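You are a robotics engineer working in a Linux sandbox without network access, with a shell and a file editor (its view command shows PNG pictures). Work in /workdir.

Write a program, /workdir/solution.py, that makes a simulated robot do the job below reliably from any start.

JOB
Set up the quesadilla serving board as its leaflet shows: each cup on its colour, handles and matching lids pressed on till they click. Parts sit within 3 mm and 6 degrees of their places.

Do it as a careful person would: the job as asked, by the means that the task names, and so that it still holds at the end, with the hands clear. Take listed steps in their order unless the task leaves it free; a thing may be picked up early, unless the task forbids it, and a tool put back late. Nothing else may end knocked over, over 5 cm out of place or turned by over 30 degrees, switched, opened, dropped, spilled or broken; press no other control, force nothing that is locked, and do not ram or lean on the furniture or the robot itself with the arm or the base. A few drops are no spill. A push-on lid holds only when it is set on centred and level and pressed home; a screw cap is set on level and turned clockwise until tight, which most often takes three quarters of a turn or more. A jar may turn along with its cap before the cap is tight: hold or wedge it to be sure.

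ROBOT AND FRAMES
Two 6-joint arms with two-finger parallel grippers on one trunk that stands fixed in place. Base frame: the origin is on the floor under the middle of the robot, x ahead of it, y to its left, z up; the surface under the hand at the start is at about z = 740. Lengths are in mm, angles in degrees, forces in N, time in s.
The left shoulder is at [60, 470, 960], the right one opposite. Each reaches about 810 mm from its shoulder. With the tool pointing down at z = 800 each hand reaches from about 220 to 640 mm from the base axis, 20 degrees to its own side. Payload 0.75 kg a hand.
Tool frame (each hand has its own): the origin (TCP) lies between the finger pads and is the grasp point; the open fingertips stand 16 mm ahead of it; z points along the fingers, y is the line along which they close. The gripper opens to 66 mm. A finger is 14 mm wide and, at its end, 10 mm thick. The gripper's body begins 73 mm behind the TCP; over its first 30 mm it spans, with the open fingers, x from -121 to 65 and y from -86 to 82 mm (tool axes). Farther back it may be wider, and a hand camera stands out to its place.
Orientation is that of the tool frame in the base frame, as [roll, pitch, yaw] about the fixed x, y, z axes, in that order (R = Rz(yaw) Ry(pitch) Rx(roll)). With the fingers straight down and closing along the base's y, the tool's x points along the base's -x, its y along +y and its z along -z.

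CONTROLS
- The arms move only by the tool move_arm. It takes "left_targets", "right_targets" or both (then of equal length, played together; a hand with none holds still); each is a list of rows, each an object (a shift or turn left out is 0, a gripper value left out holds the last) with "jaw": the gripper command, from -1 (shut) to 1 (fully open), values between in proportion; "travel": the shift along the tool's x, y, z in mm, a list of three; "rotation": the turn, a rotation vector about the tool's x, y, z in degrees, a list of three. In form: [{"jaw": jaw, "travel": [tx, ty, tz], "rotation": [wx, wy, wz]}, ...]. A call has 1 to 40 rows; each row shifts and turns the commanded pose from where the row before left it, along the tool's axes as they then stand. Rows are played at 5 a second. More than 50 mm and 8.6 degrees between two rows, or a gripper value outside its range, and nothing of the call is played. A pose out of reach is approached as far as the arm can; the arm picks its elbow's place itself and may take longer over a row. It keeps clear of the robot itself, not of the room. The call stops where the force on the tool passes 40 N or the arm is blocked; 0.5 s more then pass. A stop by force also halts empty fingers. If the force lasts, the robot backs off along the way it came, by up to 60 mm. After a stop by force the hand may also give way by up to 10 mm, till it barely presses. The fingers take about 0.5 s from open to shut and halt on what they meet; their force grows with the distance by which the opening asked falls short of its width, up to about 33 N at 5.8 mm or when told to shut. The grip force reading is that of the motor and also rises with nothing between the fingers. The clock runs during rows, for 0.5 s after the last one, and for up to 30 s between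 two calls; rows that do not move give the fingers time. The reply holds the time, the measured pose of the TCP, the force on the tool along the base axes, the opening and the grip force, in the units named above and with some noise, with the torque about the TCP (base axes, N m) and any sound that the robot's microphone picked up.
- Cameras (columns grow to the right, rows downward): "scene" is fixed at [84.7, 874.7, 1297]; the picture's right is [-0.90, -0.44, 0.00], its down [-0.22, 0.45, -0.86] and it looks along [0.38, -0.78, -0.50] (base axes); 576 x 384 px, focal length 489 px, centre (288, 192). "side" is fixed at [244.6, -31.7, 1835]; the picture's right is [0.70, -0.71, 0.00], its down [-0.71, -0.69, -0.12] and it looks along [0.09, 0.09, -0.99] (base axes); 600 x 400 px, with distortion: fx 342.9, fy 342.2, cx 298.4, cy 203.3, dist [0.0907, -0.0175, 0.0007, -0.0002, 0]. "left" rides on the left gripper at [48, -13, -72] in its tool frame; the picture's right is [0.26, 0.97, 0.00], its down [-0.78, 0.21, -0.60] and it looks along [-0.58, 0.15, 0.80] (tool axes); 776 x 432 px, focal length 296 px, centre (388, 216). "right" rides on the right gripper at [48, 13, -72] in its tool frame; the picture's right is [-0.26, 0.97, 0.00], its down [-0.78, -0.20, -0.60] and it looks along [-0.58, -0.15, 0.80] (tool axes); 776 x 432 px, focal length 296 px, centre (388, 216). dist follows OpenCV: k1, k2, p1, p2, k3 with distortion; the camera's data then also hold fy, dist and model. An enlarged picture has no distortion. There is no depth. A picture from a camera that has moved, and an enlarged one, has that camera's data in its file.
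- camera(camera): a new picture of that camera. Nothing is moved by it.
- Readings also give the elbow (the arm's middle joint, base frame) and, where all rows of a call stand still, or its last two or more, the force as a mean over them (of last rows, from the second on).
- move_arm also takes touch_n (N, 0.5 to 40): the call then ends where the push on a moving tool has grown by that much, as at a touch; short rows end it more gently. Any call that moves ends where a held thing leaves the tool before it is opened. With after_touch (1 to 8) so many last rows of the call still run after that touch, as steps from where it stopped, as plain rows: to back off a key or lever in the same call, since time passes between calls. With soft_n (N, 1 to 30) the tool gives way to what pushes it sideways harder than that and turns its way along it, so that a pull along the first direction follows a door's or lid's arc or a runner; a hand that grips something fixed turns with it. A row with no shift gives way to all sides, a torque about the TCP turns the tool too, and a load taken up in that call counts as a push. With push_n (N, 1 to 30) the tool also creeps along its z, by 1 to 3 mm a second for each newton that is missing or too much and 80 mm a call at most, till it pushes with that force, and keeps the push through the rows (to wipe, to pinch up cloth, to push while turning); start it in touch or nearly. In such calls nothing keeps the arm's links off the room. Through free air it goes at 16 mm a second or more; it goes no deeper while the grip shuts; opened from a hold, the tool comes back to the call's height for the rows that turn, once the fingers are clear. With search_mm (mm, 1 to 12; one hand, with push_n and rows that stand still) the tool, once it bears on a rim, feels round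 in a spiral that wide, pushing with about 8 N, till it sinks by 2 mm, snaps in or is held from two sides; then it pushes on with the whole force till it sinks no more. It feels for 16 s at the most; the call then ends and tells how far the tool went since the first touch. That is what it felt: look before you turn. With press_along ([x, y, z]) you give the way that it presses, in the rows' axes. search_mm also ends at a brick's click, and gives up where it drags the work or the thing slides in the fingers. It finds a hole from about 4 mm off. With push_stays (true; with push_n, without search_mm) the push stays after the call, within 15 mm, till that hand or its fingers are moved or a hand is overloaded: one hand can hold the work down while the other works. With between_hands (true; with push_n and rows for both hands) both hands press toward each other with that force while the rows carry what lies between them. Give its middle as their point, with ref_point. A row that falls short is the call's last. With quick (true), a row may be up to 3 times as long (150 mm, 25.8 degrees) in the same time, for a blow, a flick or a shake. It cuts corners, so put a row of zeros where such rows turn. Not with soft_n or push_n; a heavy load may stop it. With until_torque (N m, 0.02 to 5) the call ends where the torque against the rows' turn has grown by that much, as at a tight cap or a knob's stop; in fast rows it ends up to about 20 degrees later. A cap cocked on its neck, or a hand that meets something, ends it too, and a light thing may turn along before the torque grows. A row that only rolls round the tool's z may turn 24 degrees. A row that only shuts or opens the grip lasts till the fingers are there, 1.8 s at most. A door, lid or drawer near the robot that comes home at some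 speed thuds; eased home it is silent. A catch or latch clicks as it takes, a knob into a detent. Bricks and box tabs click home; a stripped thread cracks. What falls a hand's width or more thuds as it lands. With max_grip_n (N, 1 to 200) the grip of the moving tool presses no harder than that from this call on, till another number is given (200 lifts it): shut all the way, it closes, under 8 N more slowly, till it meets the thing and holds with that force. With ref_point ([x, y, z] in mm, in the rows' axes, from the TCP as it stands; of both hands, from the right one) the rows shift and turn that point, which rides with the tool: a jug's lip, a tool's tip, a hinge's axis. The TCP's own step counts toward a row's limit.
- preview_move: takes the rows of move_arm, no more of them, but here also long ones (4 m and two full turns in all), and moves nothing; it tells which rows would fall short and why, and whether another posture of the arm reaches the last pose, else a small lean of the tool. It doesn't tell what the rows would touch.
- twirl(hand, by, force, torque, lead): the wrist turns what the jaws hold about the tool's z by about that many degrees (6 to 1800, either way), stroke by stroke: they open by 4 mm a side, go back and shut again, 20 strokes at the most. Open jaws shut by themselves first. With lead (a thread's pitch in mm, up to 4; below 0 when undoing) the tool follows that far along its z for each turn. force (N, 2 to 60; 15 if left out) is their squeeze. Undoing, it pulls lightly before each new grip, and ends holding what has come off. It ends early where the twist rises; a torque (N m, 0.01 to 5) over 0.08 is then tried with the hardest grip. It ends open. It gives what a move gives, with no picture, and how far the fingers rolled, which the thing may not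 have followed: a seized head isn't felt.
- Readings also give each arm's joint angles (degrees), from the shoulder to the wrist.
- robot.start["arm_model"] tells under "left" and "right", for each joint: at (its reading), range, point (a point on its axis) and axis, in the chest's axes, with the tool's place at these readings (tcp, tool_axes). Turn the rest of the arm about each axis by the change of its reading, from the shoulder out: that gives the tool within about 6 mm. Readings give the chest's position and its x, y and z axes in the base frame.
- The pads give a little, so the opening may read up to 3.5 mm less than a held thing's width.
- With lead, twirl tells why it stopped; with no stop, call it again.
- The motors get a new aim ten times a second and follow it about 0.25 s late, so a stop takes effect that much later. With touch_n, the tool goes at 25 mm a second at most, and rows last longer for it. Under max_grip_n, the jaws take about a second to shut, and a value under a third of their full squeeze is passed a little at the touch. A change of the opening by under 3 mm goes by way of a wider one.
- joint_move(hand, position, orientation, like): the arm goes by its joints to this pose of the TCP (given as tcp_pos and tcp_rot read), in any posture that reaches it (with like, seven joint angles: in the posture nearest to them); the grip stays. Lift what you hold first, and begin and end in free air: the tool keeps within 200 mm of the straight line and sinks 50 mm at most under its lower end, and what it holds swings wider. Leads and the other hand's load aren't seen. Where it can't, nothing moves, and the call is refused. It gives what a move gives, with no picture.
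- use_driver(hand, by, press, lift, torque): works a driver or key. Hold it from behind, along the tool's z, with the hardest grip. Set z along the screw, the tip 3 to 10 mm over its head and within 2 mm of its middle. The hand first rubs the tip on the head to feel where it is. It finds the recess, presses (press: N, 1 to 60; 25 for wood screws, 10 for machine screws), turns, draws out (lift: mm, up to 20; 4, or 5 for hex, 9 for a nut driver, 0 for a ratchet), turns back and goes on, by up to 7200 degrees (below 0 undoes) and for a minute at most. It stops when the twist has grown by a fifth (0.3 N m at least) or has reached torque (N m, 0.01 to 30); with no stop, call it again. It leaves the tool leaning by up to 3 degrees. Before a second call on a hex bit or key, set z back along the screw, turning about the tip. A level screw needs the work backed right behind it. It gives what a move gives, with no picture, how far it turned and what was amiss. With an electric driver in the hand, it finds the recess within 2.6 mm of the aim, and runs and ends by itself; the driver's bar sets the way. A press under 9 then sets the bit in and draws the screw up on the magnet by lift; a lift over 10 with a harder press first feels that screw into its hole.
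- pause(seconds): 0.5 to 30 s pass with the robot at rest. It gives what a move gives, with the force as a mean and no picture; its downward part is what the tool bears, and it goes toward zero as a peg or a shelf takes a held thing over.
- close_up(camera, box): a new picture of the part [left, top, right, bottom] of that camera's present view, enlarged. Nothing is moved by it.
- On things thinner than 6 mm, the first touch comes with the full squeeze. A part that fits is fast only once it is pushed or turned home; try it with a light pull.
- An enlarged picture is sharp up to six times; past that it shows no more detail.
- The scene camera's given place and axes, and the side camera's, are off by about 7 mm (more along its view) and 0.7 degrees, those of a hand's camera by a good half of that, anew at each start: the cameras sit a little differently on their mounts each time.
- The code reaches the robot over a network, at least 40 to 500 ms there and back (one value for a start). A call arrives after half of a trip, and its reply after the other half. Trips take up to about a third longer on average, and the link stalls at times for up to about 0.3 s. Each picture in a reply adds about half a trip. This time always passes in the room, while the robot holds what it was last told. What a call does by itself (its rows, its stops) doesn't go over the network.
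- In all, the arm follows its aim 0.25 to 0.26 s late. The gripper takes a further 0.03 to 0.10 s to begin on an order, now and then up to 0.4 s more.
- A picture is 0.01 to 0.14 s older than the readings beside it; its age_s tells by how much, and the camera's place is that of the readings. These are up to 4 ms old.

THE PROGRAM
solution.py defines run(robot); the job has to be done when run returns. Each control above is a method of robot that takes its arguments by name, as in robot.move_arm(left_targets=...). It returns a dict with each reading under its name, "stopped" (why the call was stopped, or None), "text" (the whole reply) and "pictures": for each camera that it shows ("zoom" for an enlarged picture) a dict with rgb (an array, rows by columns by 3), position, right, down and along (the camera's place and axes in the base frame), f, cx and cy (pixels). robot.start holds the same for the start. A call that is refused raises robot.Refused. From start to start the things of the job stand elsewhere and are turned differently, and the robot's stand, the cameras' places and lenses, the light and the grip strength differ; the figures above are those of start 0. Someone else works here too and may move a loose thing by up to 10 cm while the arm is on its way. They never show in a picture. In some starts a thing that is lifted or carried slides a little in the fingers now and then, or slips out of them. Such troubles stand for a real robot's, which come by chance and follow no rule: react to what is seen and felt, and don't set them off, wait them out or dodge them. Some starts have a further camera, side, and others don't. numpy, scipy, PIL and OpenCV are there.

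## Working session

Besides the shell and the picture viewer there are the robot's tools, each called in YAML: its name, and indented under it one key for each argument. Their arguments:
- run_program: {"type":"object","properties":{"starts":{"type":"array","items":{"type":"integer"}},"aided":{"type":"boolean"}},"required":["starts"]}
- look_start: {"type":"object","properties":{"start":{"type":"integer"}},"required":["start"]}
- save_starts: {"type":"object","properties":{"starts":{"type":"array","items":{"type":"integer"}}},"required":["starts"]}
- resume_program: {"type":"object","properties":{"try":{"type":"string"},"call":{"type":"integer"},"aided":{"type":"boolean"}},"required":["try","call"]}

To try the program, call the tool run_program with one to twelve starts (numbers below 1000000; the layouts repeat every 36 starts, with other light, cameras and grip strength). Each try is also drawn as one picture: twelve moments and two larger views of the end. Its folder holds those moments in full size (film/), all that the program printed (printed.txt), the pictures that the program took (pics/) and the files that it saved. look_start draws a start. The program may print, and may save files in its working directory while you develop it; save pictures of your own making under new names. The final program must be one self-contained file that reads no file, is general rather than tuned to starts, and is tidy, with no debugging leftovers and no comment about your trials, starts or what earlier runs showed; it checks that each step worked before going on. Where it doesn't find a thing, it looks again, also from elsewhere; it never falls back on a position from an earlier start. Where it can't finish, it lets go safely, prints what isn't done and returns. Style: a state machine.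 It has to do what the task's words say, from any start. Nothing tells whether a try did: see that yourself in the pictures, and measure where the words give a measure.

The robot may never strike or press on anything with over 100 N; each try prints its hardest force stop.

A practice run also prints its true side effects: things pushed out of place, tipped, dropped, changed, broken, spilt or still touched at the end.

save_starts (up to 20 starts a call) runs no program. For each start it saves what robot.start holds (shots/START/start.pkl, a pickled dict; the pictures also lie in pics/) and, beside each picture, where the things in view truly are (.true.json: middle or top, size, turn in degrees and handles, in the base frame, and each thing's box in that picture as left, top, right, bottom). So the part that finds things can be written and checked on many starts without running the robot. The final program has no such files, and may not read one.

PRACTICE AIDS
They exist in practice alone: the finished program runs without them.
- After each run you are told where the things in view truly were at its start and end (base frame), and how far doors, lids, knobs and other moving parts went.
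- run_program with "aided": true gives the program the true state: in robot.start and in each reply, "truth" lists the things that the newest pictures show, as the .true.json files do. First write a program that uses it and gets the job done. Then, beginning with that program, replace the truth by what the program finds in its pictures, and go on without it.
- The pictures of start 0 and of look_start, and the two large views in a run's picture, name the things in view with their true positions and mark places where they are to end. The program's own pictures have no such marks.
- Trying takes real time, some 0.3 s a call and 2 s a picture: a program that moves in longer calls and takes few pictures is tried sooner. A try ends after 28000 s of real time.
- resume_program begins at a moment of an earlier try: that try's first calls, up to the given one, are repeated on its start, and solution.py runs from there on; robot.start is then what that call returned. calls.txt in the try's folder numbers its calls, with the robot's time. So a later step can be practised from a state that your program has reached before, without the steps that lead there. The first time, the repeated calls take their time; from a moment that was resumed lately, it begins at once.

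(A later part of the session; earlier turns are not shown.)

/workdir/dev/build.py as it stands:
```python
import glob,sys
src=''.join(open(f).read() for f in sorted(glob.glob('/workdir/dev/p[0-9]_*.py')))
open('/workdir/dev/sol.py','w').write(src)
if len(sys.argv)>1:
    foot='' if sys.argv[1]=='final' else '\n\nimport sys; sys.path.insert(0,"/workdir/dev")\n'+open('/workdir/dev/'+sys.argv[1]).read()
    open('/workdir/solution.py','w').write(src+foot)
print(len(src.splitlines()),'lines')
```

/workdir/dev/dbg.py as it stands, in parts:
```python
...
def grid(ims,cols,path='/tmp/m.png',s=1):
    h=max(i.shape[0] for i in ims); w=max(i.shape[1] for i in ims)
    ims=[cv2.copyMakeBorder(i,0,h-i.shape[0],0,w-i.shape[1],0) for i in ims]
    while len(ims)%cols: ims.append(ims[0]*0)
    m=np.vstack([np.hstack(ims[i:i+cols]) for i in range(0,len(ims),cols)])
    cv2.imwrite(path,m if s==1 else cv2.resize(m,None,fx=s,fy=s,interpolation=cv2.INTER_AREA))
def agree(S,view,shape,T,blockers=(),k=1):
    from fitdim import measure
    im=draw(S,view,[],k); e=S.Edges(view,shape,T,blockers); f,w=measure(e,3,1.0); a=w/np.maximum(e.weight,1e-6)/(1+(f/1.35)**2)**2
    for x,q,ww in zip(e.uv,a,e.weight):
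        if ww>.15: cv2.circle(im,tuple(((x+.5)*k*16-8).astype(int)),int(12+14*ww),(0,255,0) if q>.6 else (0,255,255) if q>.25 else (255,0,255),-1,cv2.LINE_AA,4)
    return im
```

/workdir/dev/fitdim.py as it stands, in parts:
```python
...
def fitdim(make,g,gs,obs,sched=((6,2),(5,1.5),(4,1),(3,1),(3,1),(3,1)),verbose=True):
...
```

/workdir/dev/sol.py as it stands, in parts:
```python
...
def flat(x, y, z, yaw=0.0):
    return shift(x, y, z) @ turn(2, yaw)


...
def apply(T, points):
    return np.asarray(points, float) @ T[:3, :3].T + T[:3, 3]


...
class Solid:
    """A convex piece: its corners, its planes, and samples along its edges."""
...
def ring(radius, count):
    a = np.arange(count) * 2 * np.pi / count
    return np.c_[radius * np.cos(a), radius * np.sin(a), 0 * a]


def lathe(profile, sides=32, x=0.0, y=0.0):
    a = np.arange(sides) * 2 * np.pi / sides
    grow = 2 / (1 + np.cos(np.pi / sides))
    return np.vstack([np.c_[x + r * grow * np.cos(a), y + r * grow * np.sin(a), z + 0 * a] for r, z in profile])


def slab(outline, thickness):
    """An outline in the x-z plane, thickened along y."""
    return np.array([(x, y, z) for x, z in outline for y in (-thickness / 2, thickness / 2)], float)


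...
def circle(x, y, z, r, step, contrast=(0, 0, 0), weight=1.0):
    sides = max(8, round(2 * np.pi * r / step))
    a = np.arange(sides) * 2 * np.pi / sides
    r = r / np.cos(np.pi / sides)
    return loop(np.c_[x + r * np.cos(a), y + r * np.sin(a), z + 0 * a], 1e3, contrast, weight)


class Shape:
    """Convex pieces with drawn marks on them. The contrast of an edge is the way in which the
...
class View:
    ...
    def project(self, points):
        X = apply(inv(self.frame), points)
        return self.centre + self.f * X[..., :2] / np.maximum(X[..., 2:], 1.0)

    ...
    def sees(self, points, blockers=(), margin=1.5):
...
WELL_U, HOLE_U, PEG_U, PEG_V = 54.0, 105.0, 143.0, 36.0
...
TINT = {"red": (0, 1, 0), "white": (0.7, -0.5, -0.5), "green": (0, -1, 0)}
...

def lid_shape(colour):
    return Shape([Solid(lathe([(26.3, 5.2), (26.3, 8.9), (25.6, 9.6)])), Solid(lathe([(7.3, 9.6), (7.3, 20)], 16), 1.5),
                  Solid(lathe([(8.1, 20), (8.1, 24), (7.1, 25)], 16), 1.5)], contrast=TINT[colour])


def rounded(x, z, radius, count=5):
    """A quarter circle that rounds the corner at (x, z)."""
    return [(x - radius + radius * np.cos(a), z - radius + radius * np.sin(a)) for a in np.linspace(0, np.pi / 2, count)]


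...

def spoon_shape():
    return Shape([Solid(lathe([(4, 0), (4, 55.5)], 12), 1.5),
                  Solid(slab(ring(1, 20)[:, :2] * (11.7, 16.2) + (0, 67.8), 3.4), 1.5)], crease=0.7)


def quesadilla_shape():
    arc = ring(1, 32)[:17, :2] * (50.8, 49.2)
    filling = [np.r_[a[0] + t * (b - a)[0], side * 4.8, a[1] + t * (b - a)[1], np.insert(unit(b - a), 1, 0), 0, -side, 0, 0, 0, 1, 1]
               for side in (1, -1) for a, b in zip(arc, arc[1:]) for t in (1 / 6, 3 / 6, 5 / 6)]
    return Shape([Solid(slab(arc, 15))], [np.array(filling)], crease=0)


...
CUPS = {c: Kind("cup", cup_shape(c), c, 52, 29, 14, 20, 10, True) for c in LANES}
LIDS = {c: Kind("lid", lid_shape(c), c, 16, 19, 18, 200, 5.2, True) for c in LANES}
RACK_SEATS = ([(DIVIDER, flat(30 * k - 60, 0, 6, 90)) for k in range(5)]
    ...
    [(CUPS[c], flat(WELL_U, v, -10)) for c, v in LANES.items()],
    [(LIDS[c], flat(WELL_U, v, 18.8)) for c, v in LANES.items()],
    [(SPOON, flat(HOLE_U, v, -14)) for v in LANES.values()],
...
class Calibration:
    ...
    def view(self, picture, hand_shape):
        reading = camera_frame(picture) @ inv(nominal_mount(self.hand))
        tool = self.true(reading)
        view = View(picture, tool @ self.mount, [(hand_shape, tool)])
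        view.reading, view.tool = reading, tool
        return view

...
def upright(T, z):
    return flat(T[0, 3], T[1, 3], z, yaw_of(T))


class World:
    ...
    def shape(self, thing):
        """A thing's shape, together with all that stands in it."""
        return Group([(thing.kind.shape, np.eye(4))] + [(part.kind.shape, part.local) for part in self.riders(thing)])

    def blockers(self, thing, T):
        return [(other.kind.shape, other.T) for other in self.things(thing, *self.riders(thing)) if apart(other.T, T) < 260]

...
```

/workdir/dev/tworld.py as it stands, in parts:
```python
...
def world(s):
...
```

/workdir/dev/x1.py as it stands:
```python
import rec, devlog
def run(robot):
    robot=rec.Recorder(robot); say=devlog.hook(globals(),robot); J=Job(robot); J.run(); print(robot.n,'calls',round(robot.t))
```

View /tmp/m.png

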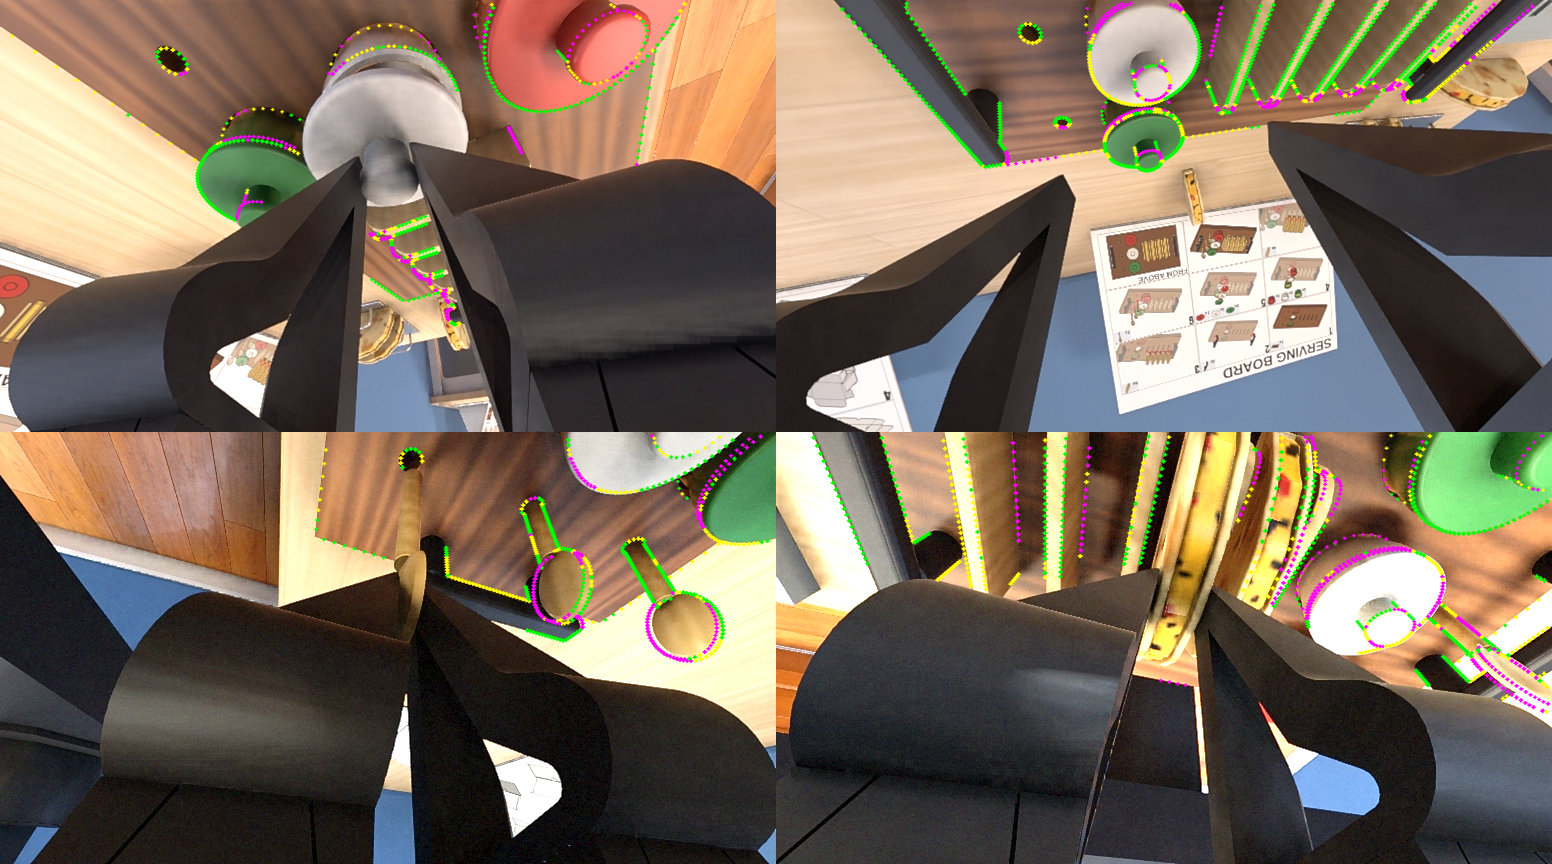

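```bash
cd /workdir/dev; cat > l1.py <<'E'
import sol as S, snaps, numpy as np, cv2, dbg
from fitdim import fitdim
from sol import *
S.GRAIN=0
np.set_printoptions(suppress=True,precision=1,linewidth=200)
R=snaps.Run('/workdir/runs/013_start9')
def make(g,colour):
    return Shape([Solid(lathe([(g['r'], g['z0']), (g['r'], g['z1']-.7), (g['r']-.7, g['z1'])])), Solid(lathe([(g['s'], g['z1']), (g['s'], g['z2'])], 16), 1.5),
                  Solid(lathe([(g['k'], g['z2']), (g['k'], g['z3']-1), (g['k']-1, g['z3'])], 16), 1.5)], contrast=TINT[colour])
obs=[]
def add(ns,part,z,sig):
    W,allt=R.world(R.by[ns[0]]); t=allt[part]
    vs=[(R.view(R.by[n]),t.kind.colour) for n in ns]
    obs.append(dict(views=vs,T=upright(t.T,z) if z else t.T,sigma=sig,blockers=W.blockers(t,t.T),ns=ns,col=t.kind.colour))
L=lambda x,st: x['part']>=0 and 'lid' in x['things'][x['part']][0] and x['state']==st
qs=[x for x in R.snaps if L(x,'APPROACH')]
for i in range(0,len(qs),2):
    a,b=qs[i],qs[i+1]; add([b['n'],a['n']],a['part'],740,[3,3,.5,0,0,0])
parts=[x['part'] for x in qs[::2]]
for n in (491,621,692,547):
    for p in parts:
        W,allt=R.world(R.by[n]); v=R.view(R.by[n]); 
        if v.sees(apply(allt[p].T,allt[p].kind.shape.corners)).mean()>.6: add([n],p,None,[2,2,1,0,0,0])
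for x in R.snaps:
    if L(x,'ALIGN') and x['things'][x['part']][2]=='hand': add([x['n']],x['part'],None,[2,2,2,2,2,0])
g=fitdim(make,dict(r=26.3,z0=5.2,z1=9.6,s=7.3,z2=20,k=8.1,z3=25),dict(r=1,z0=1,z1=1,s=1,z2=1,k=1,z3=1),obs)
ims=[]
for o in obs:
    print(o['ns'],o['col'],o['fit'][:3,3],o['d'])
    for (v,_),n in list(zip(o['views'],o['ns']))[:1]:
        k=2
        im=dbg.agree(S,v,make(g,o['col']),o['fit'],o['blockers'],k=k); c=(v.project(apply(o['fit'],[[0,0,12]]))[0]*k).astype(int)
        im=cv2.copyMakeBorder(im,300,300,300,300,0); ims.append(im[c[1]+300-180:c[1]+300+180,c[0]+300-190:c[0]+300+190])
dbg.grid(ims[:12],4,s=.8)
E
python l1.py
```

```text
{'r': 26.64, 'z0': 5.64, 'z1': 8.99, 's': 7.5, 'z2': 20.88, 'k': 8.01, 'z3': 25.31} rms 1.20 in 0.88
{'r': 26.76, 'z0': 5.22, 'z1': 8.4, 's': 7.64, 'z2': 21.0, 'k': 8.16, 'z3': 24.5} rms 0.84 in 0.85
{'r': 26.73, 'z0': 4.93, 'z1': 8.75, 's': 7.5, 'z2': 21.66, 'k': 8.28, 'z3': 24.39} rms 0.49 in 0.83
{'r': 26.74, 'z0': 5.0, 'z1': 8.77, 's': 7.43, 'z2': 21.89, 'k': 8.31, 'z3': 24.32} rms 0.39 in 0.81
{'r': 26.75, 'z0': 5.0, 'z1': 8.71, 's': 7.41, 'z2': 21.92, 'k': 8.34, 'z3': 24.24} rms 0.38 in 0.82
{'r': 26.75, 'z0': 5.05, 'z1': 8.72, 's': 7.37, 'z2': 21.95, 'k': 8.33, 'z3': 24.24} rms 0.38 in 0.82
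sd {'r': 0.07, 'z0': 0.35, 'z1': 0.33, 's': 0.07, 'z2': 0.33, 'k': 0.07, 'z3': 0.31}
[389, 387] red [ 577.  -321.   739.4] [ 0.6  0.1 -0.6 -0.   0.  -0. ]
[415, 413] green [ 478.3 -290.   739.6] [ 0.   0.8 -0.4 -0.   0.  -0. ]
[441, 439] white [ 375.6 -303.6  740.3] [ 0.  -0.7  0.3 -0.  -0.   0. ]
[491] green [489.3  -5.6 783.4] [ 2.  -0.8 -0.3  0.   0.   0. ]
[491] white [425.1  -6.7 785.1] [ 0.3 -0.2  1.5 -0.  -0.   0. ]
[692] white [425.7  -7.2 784.7] [-0.  -0.6  0.9  0.  -0.  -0. ]
[547] green [488.3  -6.4 784. ] [ 0.8 -0.1  1.  -0.   0.  -0. ]
[547] white [425.3  -6.9 783.1] [-0.1 -0.5  0.1  0.   0.   0. ]
[398] red [359.6  -6.9 813.7] [ 0.5 -0.   0.2  0.7  1.3 -0. ]
[400] red [362.9  -7.8 798.4] [ 0.9 -0.3 -1.1 -1.  -1.8  0. ]
[424] green [488.5  -7.8 813.6] [ 0.8 -0.1 -0.2 -0.5 -0.9 -0. ]
[426] green [487.3  -8.  797.8] [ 1.1 -0.2  0.1  0.  -1.6 -0. ]
[450] white [424.4  -7.6 815.2] [-0.  -0.2  0.4 -1.   0.9 -0. ]
[452] white [426.6  -8.9 798.4] [ 0.8 -0.2 -0.3 -0.1 -0.2 -0. ]
[463] white [428.8  -4.9 816.3] [ 0.5 -1.7 -0.9 -3.4  5.8 -0. ]
[465] white [426.7  -6.9 800.5] [ 1.3 -0.4 -0.  -1.8 -1.2 -0. ]
[480] white [423.4  -6.  817. ] [-0.5 -0.6  1.  -2.7  2.5 -0. ]
[482] white [424.5  -7.5 794.9] [ 1.2 -0.1 -0.3 -0.5 -0.4 -0. ]
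```

View /tmp/m.png

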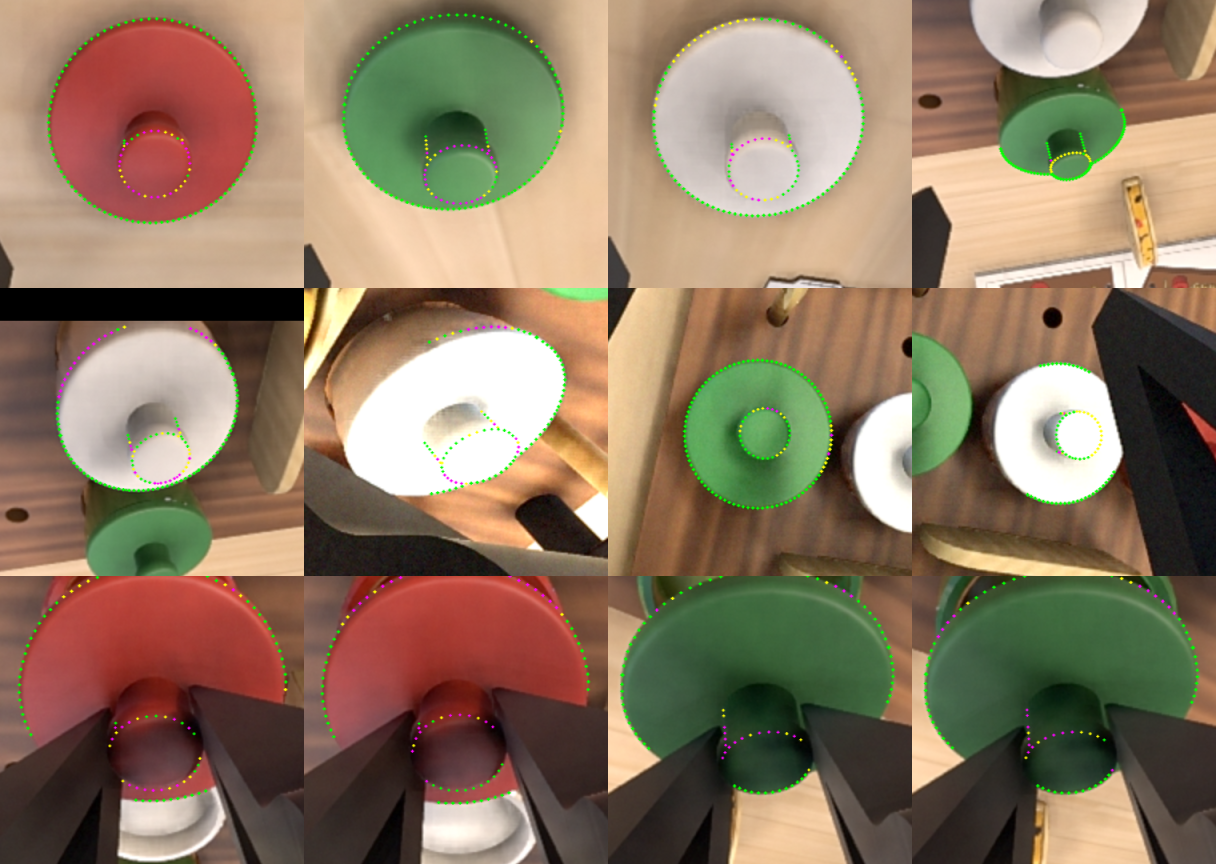

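```bash
cd /workdir/dev; cat > s1.py <<'E'
import sol as S, snaps, numpy as np, cv2, dbg
from fitdim import fitdim
from sol import *
S.GRAIN=0
np.set_printoptions(suppress=True,precision=1,linewidth=200)
R=snaps.Run('/workdir/runs/013_start9')
def make(g,arg):
    return Shape([Solid(lathe([(g['r'], 0), (g['r'], g['h'])], 12), 1.5),
                  Solid(slab(ring(1, 20)[:, :2] * (g['a'], g['b']) + (0, g['c']), g['t']), 1.5)], crease=0.7)
obs=[]
def add(ns,part,sig):
    W,allt=R.world(R.by[ns[0]]); t=allt[part]
    vs=[(R.view(R.by[n]),0) for n in ns]
    obs.append(dict(views=vs,T=t.T,sigma=sig,blockers=W.blockers(t,t.T),ns=ns))
L=lambda x,st: x['part']>=0 and 'spoon' in x['things'][x['part']][0] and x['state']==st
sp=[7,8,9]
for x in R.snaps:
    if L(x,'APPROACH') or L(x,'CHECK') or x['n'] in (621,608):
        W,allt=R.world(x); v=R.view(x)
        for p in sp:
            if allt[p].where!='hand' and v.sees(apply(allt[p].T,allt[p].kind.shape.corners),W.blockers(allt[p],allt[p].T)).mean()>.6: add([x['n']],p,[.7,.7,.5,2,2,3])
g=fitdim(make,dict(r=4,h=55.5,a=11.7,b=16.2,c=67.8,t=3.4),dict(r=.5,h=2,a=1,b=1,c=1,t=.5),obs)
ims=[]
for o in obs:
    print(o['ns'],o['fit'][:3,3],o['d'])
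    for (v,_),n in list(zip(o['views'],o['ns']))[:1]:
        k=2
        im=dbg.agree(S,v,make(g,0),o['fit'],o['blockers'],k=k); c=(v.project(apply(o['fit'],[[0,0,52]]))[0]*k).astype(int)
        im=cv2.copyMakeBorder(im,300,300,300,300,0); ims.append(im[c[1]+300-180:c[1]+300+180,c[0]+300-150:c[0]+300+150])
dbg.grid(ims[:18],6,s=.8)
E
python s1.py
```

```text
{'r': 3.78, 'h': 55.39, 'a': 10.84, 'b': 15.45, 'c': 68.58, 't': 3.2} rms 1.62 in 0.80
{'r': 3.85, 'h': 54.87, 'a': 11.07, 'b': 15.2, 'c': 68.27, 't': 3.37} rms 1.08 in 0.76
{'r': 3.87, 'h': 55.68, 'a': 11.11, 'b': 15.08, 'c': 68.59, 't': 3.37} rms 0.70 in 0.70
{'r': 3.85, 'h': 55.76, 'a': 11.11, 'b': 15.05, 'c': 68.41, 't': 3.43} rms 0.57 in 0.67
{'r': 3.84, 'h': 55.68, 'a': 11.13, 'b': 15.02, 'c': 68.23, 't': 3.46} rms 0.56 in 0.67
{'r': 3.84, 'h': 56.14, 'a': 11.08, 'b': 15.04, 'c': 68.5, 't': 3.48} rms 0.56 in 0.67
sd {'r': 0.03, 'h': 0.5, 'a': 0.09, 'b': 0.12, 'c': 0.45, 't': 0.05}
[496] [346.2 355.3 744.3] [ 0.   0.5 -0.   0.6 -1.1  1.9]
[496] [344.5 305.2 744.1] [ 0.2  0.3 -0.   0.2 -1.4  0.9]
[498] [346.6 356.5 743. ] [ 0.4  0.8 -0.1  0.8 -0.7  1.7]
[498] [344.1 306.6 743.2] [ 0.3 -0.1 -0.1 -0.1  0.1  0.3]
[547] [487.3 -58.2 750.2] [ 0.   0.1 -0.   0.4  0.4 -7. ]
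[551] [346.7 357.2 743.1] [-0.2  0.9  0.   1.8 -1.5 -2.4]
[553] [345.1 358.7 742.8] [ 0.4 -0.4 -0.  -0.3 -0.4  0.3]
[576] [424.9 -58.6 750.1] [ 0.  -0.1 -0.1  0.2  1.2 -4.6]
[576] [487.8 -59.7 750. ] [-0.4  0.  -0.   0.6  0.8  1.3]
[578] [346.9 408.9 742.8] [ 0.3 -1.   0.   1.5 -1.3  1.7]
[580] [345.7 412.7 743.5] [ 0.1  0.7  0.   0.4  0.  -3.4]
[621] [425.5 -59.  750.6] [-0.8  0.5  0.1  0.3  1.7  4.1]
[621] [488.5 -59.8 750.4] [-1.2  0.5  0.1 -0.4  1.7  6.5]
[646] [362.2 -58.4 750.2] [-0.1 -0.8  0.  -0.7 -0.4  2. ]
[646] [426.1 -59.4 750.2] [-0.2 -0.1  0.1  0.4  1.7  3.7]
[646] [489.2 -60.2 750. ] [-0.4 -0.2  0.   0.2  1.6  5.3]
```

View /tmp/m.png

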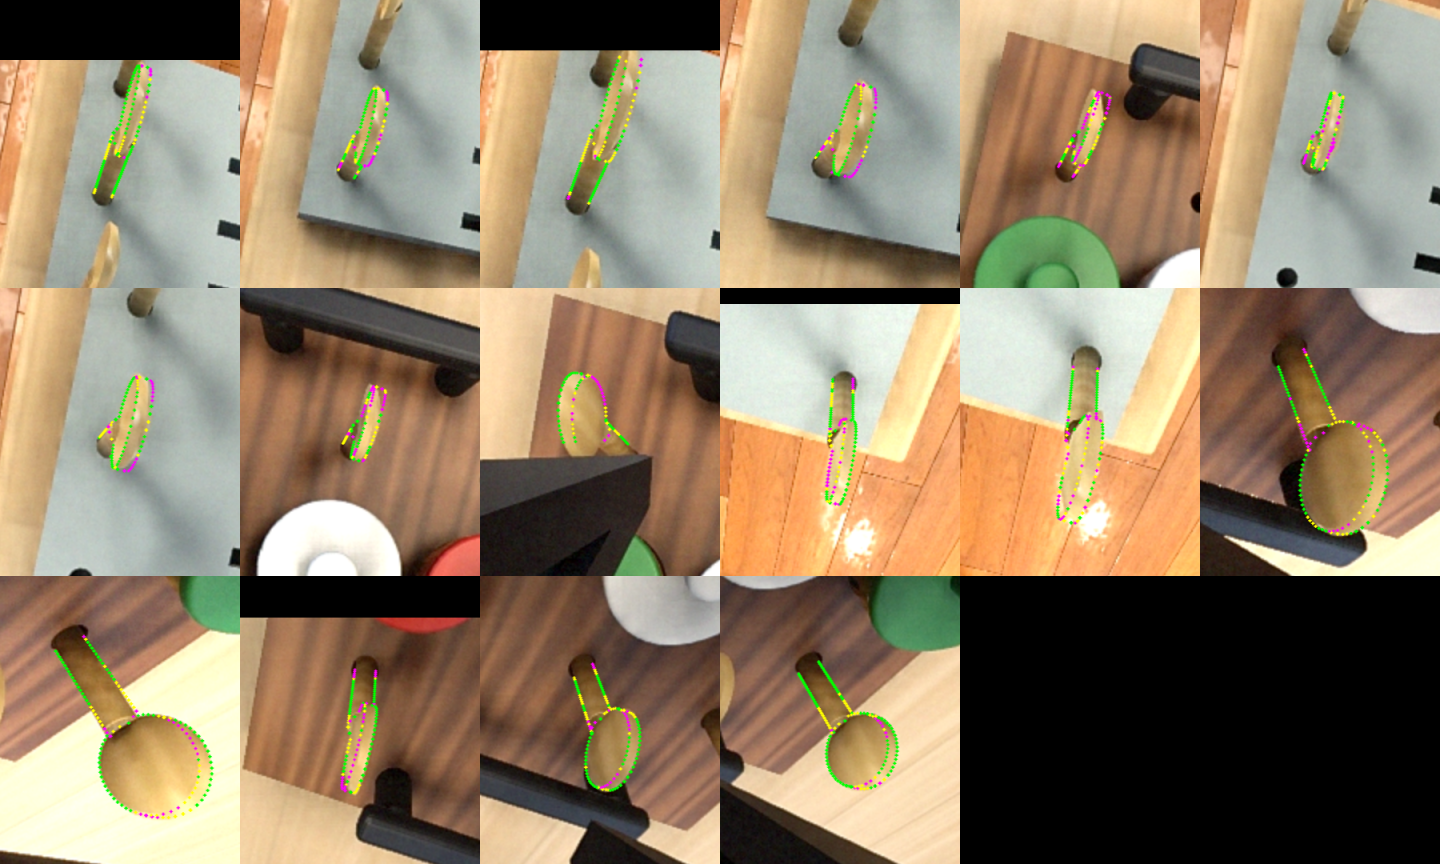

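```bash
cd /workdir/dev; python - <<'E'
s=open('s1.py').read()
a=s.index('def make'); b=s.index('obs=[]')
s=s[:a]+'''def make(g,arg):
    lens=np.vstack([slab(ring(k, 20)[:, :2] * (g['a'], g['b']) + (0, g['c']), g['t']*np.sqrt(1-k*k)) for k in (1,.85,.5)])
    return Shape([Solid(lathe([(g['r'], 0), (g['r'], g['h'])], 12), 1.5), Solid(lens, 1.5)], crease=0)
'''+s[b:]
s=s.replace("a=11.7,b=16.2,c=67.8,t=3.4","a=11.7,b=15.7,c=68.3,t=4.5").replace("t=.5)","t=1)")
open('s1.py','w').write(s)
E
python s1.py
```

```text
{'r': 3.86, 'h': 54.39, 'a': 11.3, 'b': 15.95, 'c': 68.07, 't': 6.65} rms 1.08 in 0.90
{'r': 3.88, 'h': 54.24, 'a': 11.41, 'b': 16.27, 'c': 68.08, 't': 6.31} rms 0.79 in 0.88
{'r': 3.87, 'h': 54.92, 'a': 11.42, 'b': 16.3, 'c': 68.05, 't': 6.48} rms 0.59 in 0.78
{'r': 3.85, 'h': 55.53, 'a': 11.43, 'b': 16.28, 'c': 68.01, 't': 6.52} rms 0.50 in 0.73
{'r': 3.85, 'h': 55.78, 'a': 11.46, 'b': 16.27, 'c': 67.94, 't': 6.55} rms 0.50 in 0.73
{'r': 3.85, 'h': 55.94, 'a': 11.42, 'b': 16.28, 'c': 67.99, 't': 6.56} rms 0.50 in 0.74
sd {'r': 0.03, 'h': 0.81, 'a': 0.11, 'b': 0.13, 'c': 0.57, 't': 0.12}
[496] [346.2 355.5 744.3] [-0.2  0.5 -0.   0.4 -0.8  2.5]
[496] [345.  305.3 744.1] [ 0.1  0.8 -0.   0.4 -1.4  0.9]
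[498] [346.6 356.8 743.1] [ 0.1  0.8 -0.   0.7 -0.2  1.8]
[498] [345.1 306.5 743.1] [ 0.3  0.8 -0.1  0.6 -0.5  1.5]
[547] [487.  -58.  750.2] [ 0.2  0.3 -0.   1.1  0.5  0.1]
[551] [346.  357.2 743.1] [-0.2  0.2 -0.   0.5 -1.4 -0. ]
[553] [346.1 358.9 742.8] [ 0.2  0.5 -0.1  0.4 -0.5  1.6]
[576] [424.6 -58.5 750.1] [ 0.2  0.2 -0.1  0.8  1.4  0.6]
[576] [487.4 -59.8 750. ] [-0.5  0.4  0.   1.4  0.9  2.4]
[578] [346.7 409.  742.8] [ 0.3 -1.1  0.1  1.1 -0.9 -2. ]
[580] [345.9 412.7 743.6] [ 0.1  0.9  0.1  0.6  0.6 -3.1]
[621] [425.2 -58.9 750.5] [-0.7  0.8  0.1  0.8  1.5 -3.5]
[621] [488.6 -59.9 750.3] [-1.3  0.4 -0.1  0.3  1.3 -0.1]
[646] [362.2 -58.4 750.2] [-0.1 -0.8  0.  -0.7 -0.8  4.2]
[646] [425.5 -59.1 750.1] [ 0.   0.5  0.1  1.2  1.3 -2.4]
[646] [489.  -60.1 750. ] [-0.3  0.1  0.   0.9  1.2 -1.1]
```

View /tmp/m.png

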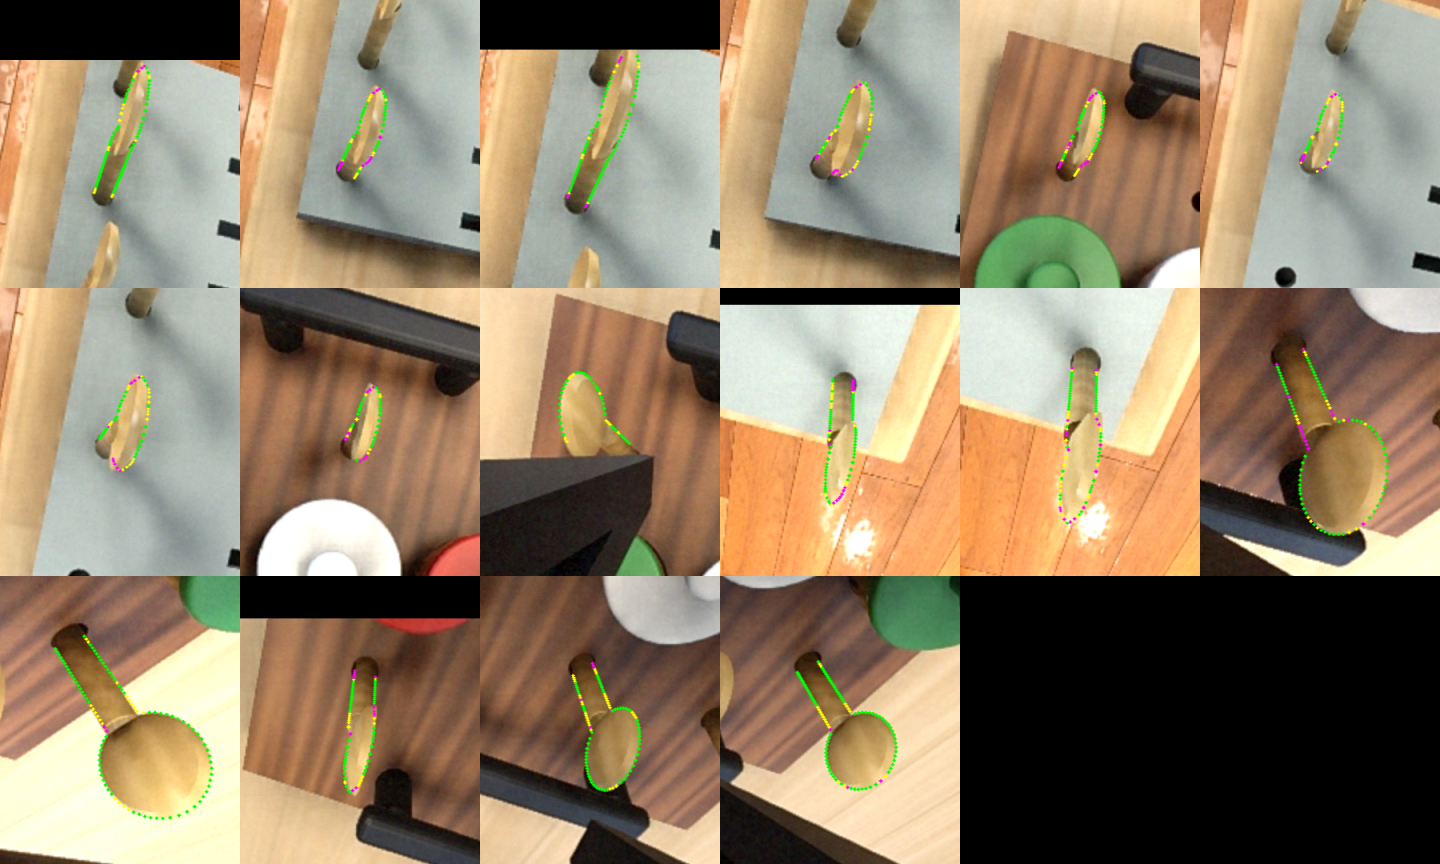

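```bash
cd /workdir/dev; python - <<'E'
s=open('p2_shapes.py').read()
a=s.index('def lid_shape'); b=s.index('def rounded')
s=s[:a]+'''def lid_shape(colour):
    return Shape([Solid(lathe([(26.7, 5), (26.7, 8.1), (26, 8.8)])), Solid(lathe([(7.4, 8.8), (7.4, 21.6)], 16), 1.5),
                  Solid(lathe([(8.3, 21.6), (8.3, 23.5), (7.3, 24.5)], 16), 1.5)], contrast=TINT[colour], crease=0.3)


'''+s[b:]
a=s.index('def spoon_shape'); b=s.index('def quesadilla_shape')
s=s[:a]+'''def spoon_shape():
    bowl = [slab(ring(k, 20)[:, :2] * (11.5, 16.2) + (0, 68), 6.5 * np.sqrt(1 - k * k)) for k in (1, 0.85, 0.5)]
    return Shape([Solid(lathe([(3.9, 0), (3.9, 55.5)], 12), 1.5), Solid(np.vstack(bowl), 1.5)], crease=0.1)


'''+s[b:]
s=s.replace("flat(WELL_U, v, 18.8)","flat(WELL_U, v, 19.2)").replace('c, 16, 19, 18, 200, 5.2, True','c, 16, 19, 18, 200, 5, True')
open('p2_shapes.py','w').write(s)
E
python build.py x1.py; cat > c1.py <<'E'
import sol as S, snaps, numpy as np, cv2, dbg
from fitdim import fitdim
from sol import *
S.GRAIN=0
np.set_printoptions(suppress=True,precision=1,linewidth=200)
R=snaps.Run('/workdir/runs/013_start9')
def make(g,colour):
    wall, rim = Solid(lathe([(g['r0'], 0), (g['r1'], 18), (g['r2'], g['z0'])]), drawn=False), lathe([(g['r'], g['z0']), (g['r'], 33.1), (g['r']-.9, 34)])
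    return Shape([wall, Solid(rim)], [circle(0, 0, 34, g['i'], 2, weight=0.7)], TINT[colour], 0.8)
obs=[]
def add(ns,part,z,sig):
    W,allt=R.world(R.by[ns[0]]); t=allt[part]
    vs=[(R.view(R.by[n]),t.kind.colour) for n in ns]
    obs.append(dict(views=vs,T=upright(t.T,z) if z else t.T,sigma=sig,blockers=W.blockers(t,t.T),ns=ns,col=t.kind.colour))
L=lambda x,st: x['part']>=0 and 'cup' in x['things'][x['part']][0] and x['state']==st
qs=[x for x in R.snaps if L(x,'APPROACH')]
for i in (0,2,8):
    a,b=qs[i],qs[i+1]; add([b['n'],a['n']],a['part'],740,[3,3,.5,0,0,0])
for x in R.snaps:
    if L(x,'CHECK'): add([x['n']],x['part'],None,[2,2,.5,0,0,0])
for x in R.snaps:
    if L(x,'ALIGN') and x['things'][x['part']][2]=='hand': add([x['n']],x['part'],None,[2,2,2,2,2,0])
g=fitdim(make,dict(r0=20.2,r1=23.4,r2=25.2,z0=31.5,r=26,i=22.6),dict(r=1,z0=1,i=1),obs)
ims=[]
for o in obs:
    print(o['ns'],o['col'],o['fit'][:3,3],o['d'])
    for (v,_),n in list(zip(o['views'],o['ns']))[:1]:
        k=2
        im=dbg.agree(S,v,make(g,o['col']),o['fit'],o['blockers'],k=k); c=(v.project(apply(o['fit'],[[0,0,25]]))[0]*k).astype(int)
        im=cv2.copyMakeBorder(im,300,300,300,300,0); ims.append(im[c[1]+300-200:c[1]+300+200,c[0]+300-210:c[0]+300+210])
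dbg.grid(ims[:12],4,s=.75)
E
python c1.py
```

```text
1546 lines
{'r': 25.69, 'z0': 32.11, 'i': 23.56} rms 1.65 in 0.80
{'r': 25.8, 'z0': 32.19, 'i': 23.46} rms 1.19 in 0.73
{'r': 25.91, 'z0': 32.67, 'i': 22.96} rms 0.58 in 0.75
{'r': 25.93, 'z0': 32.79, 'i': 22.86} rms 0.44 in 0.77
{'r': 25.93, 'z0': 32.82, 'i': 22.84} rms 0.44 in 0.78
{'r': 25.94, 'z0': 32.83, 'i': 22.85} rms 0.44 in 0.78
sd {'r': 0.03, 'z0': 0.07, 'i': 0.04}
[283, 281] red [ 472.9 -160.2  739.3] [-0.2  0.1 -0.7 -0.   0.   0. ]
[307, 305] white [ 722.  -185.8  739.1] [-1.6 -0.2 -0.9  0.  -0.  -0. ]
[364, 362] green [ 390.4 -213.4  739.2] [ 0.1 -0.3 -0.8 -0.   0.  -0. ]
[303] red [361.3  -8.6 754.7] [-0.5 -0.4  0.6 -0.  -0.  -0. ]
[358] white [424.5  -5.6 755.9] [ 1.   1.2  1.   0.  -0.  -0. ]
[385] green [487.8  -7.5 754.4] [-0.6 -0.3  0.8  0.  -0.   0. ]
[292] red [363.8  -4.9 808.4] [ 1.6 -0.2 -0.9 -0.6 -2.2 -0. ]
[294] red [362.1  -9.1 774. ] [ 0.6 -0.4 -0.4 -1.3 -0.3  0. ]
[343] white [424.9  -7.7 806.2] [ 0.6 -0.2 -0.2 -0.1  0.1  0. ]
[345] white [424.2  -7.8 774.6] [-0.   0.3 -0.4  0.2 -1.4  0. ]
[373] green [486.   -7.6 808.5] [-0.4 -0.1 -0.4 -0.4 -0.7  0. ]
[375] green [488.3  -8.4 771.6] [-0.4 -0.   0.3  0.2  0.4 -0. ]
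```

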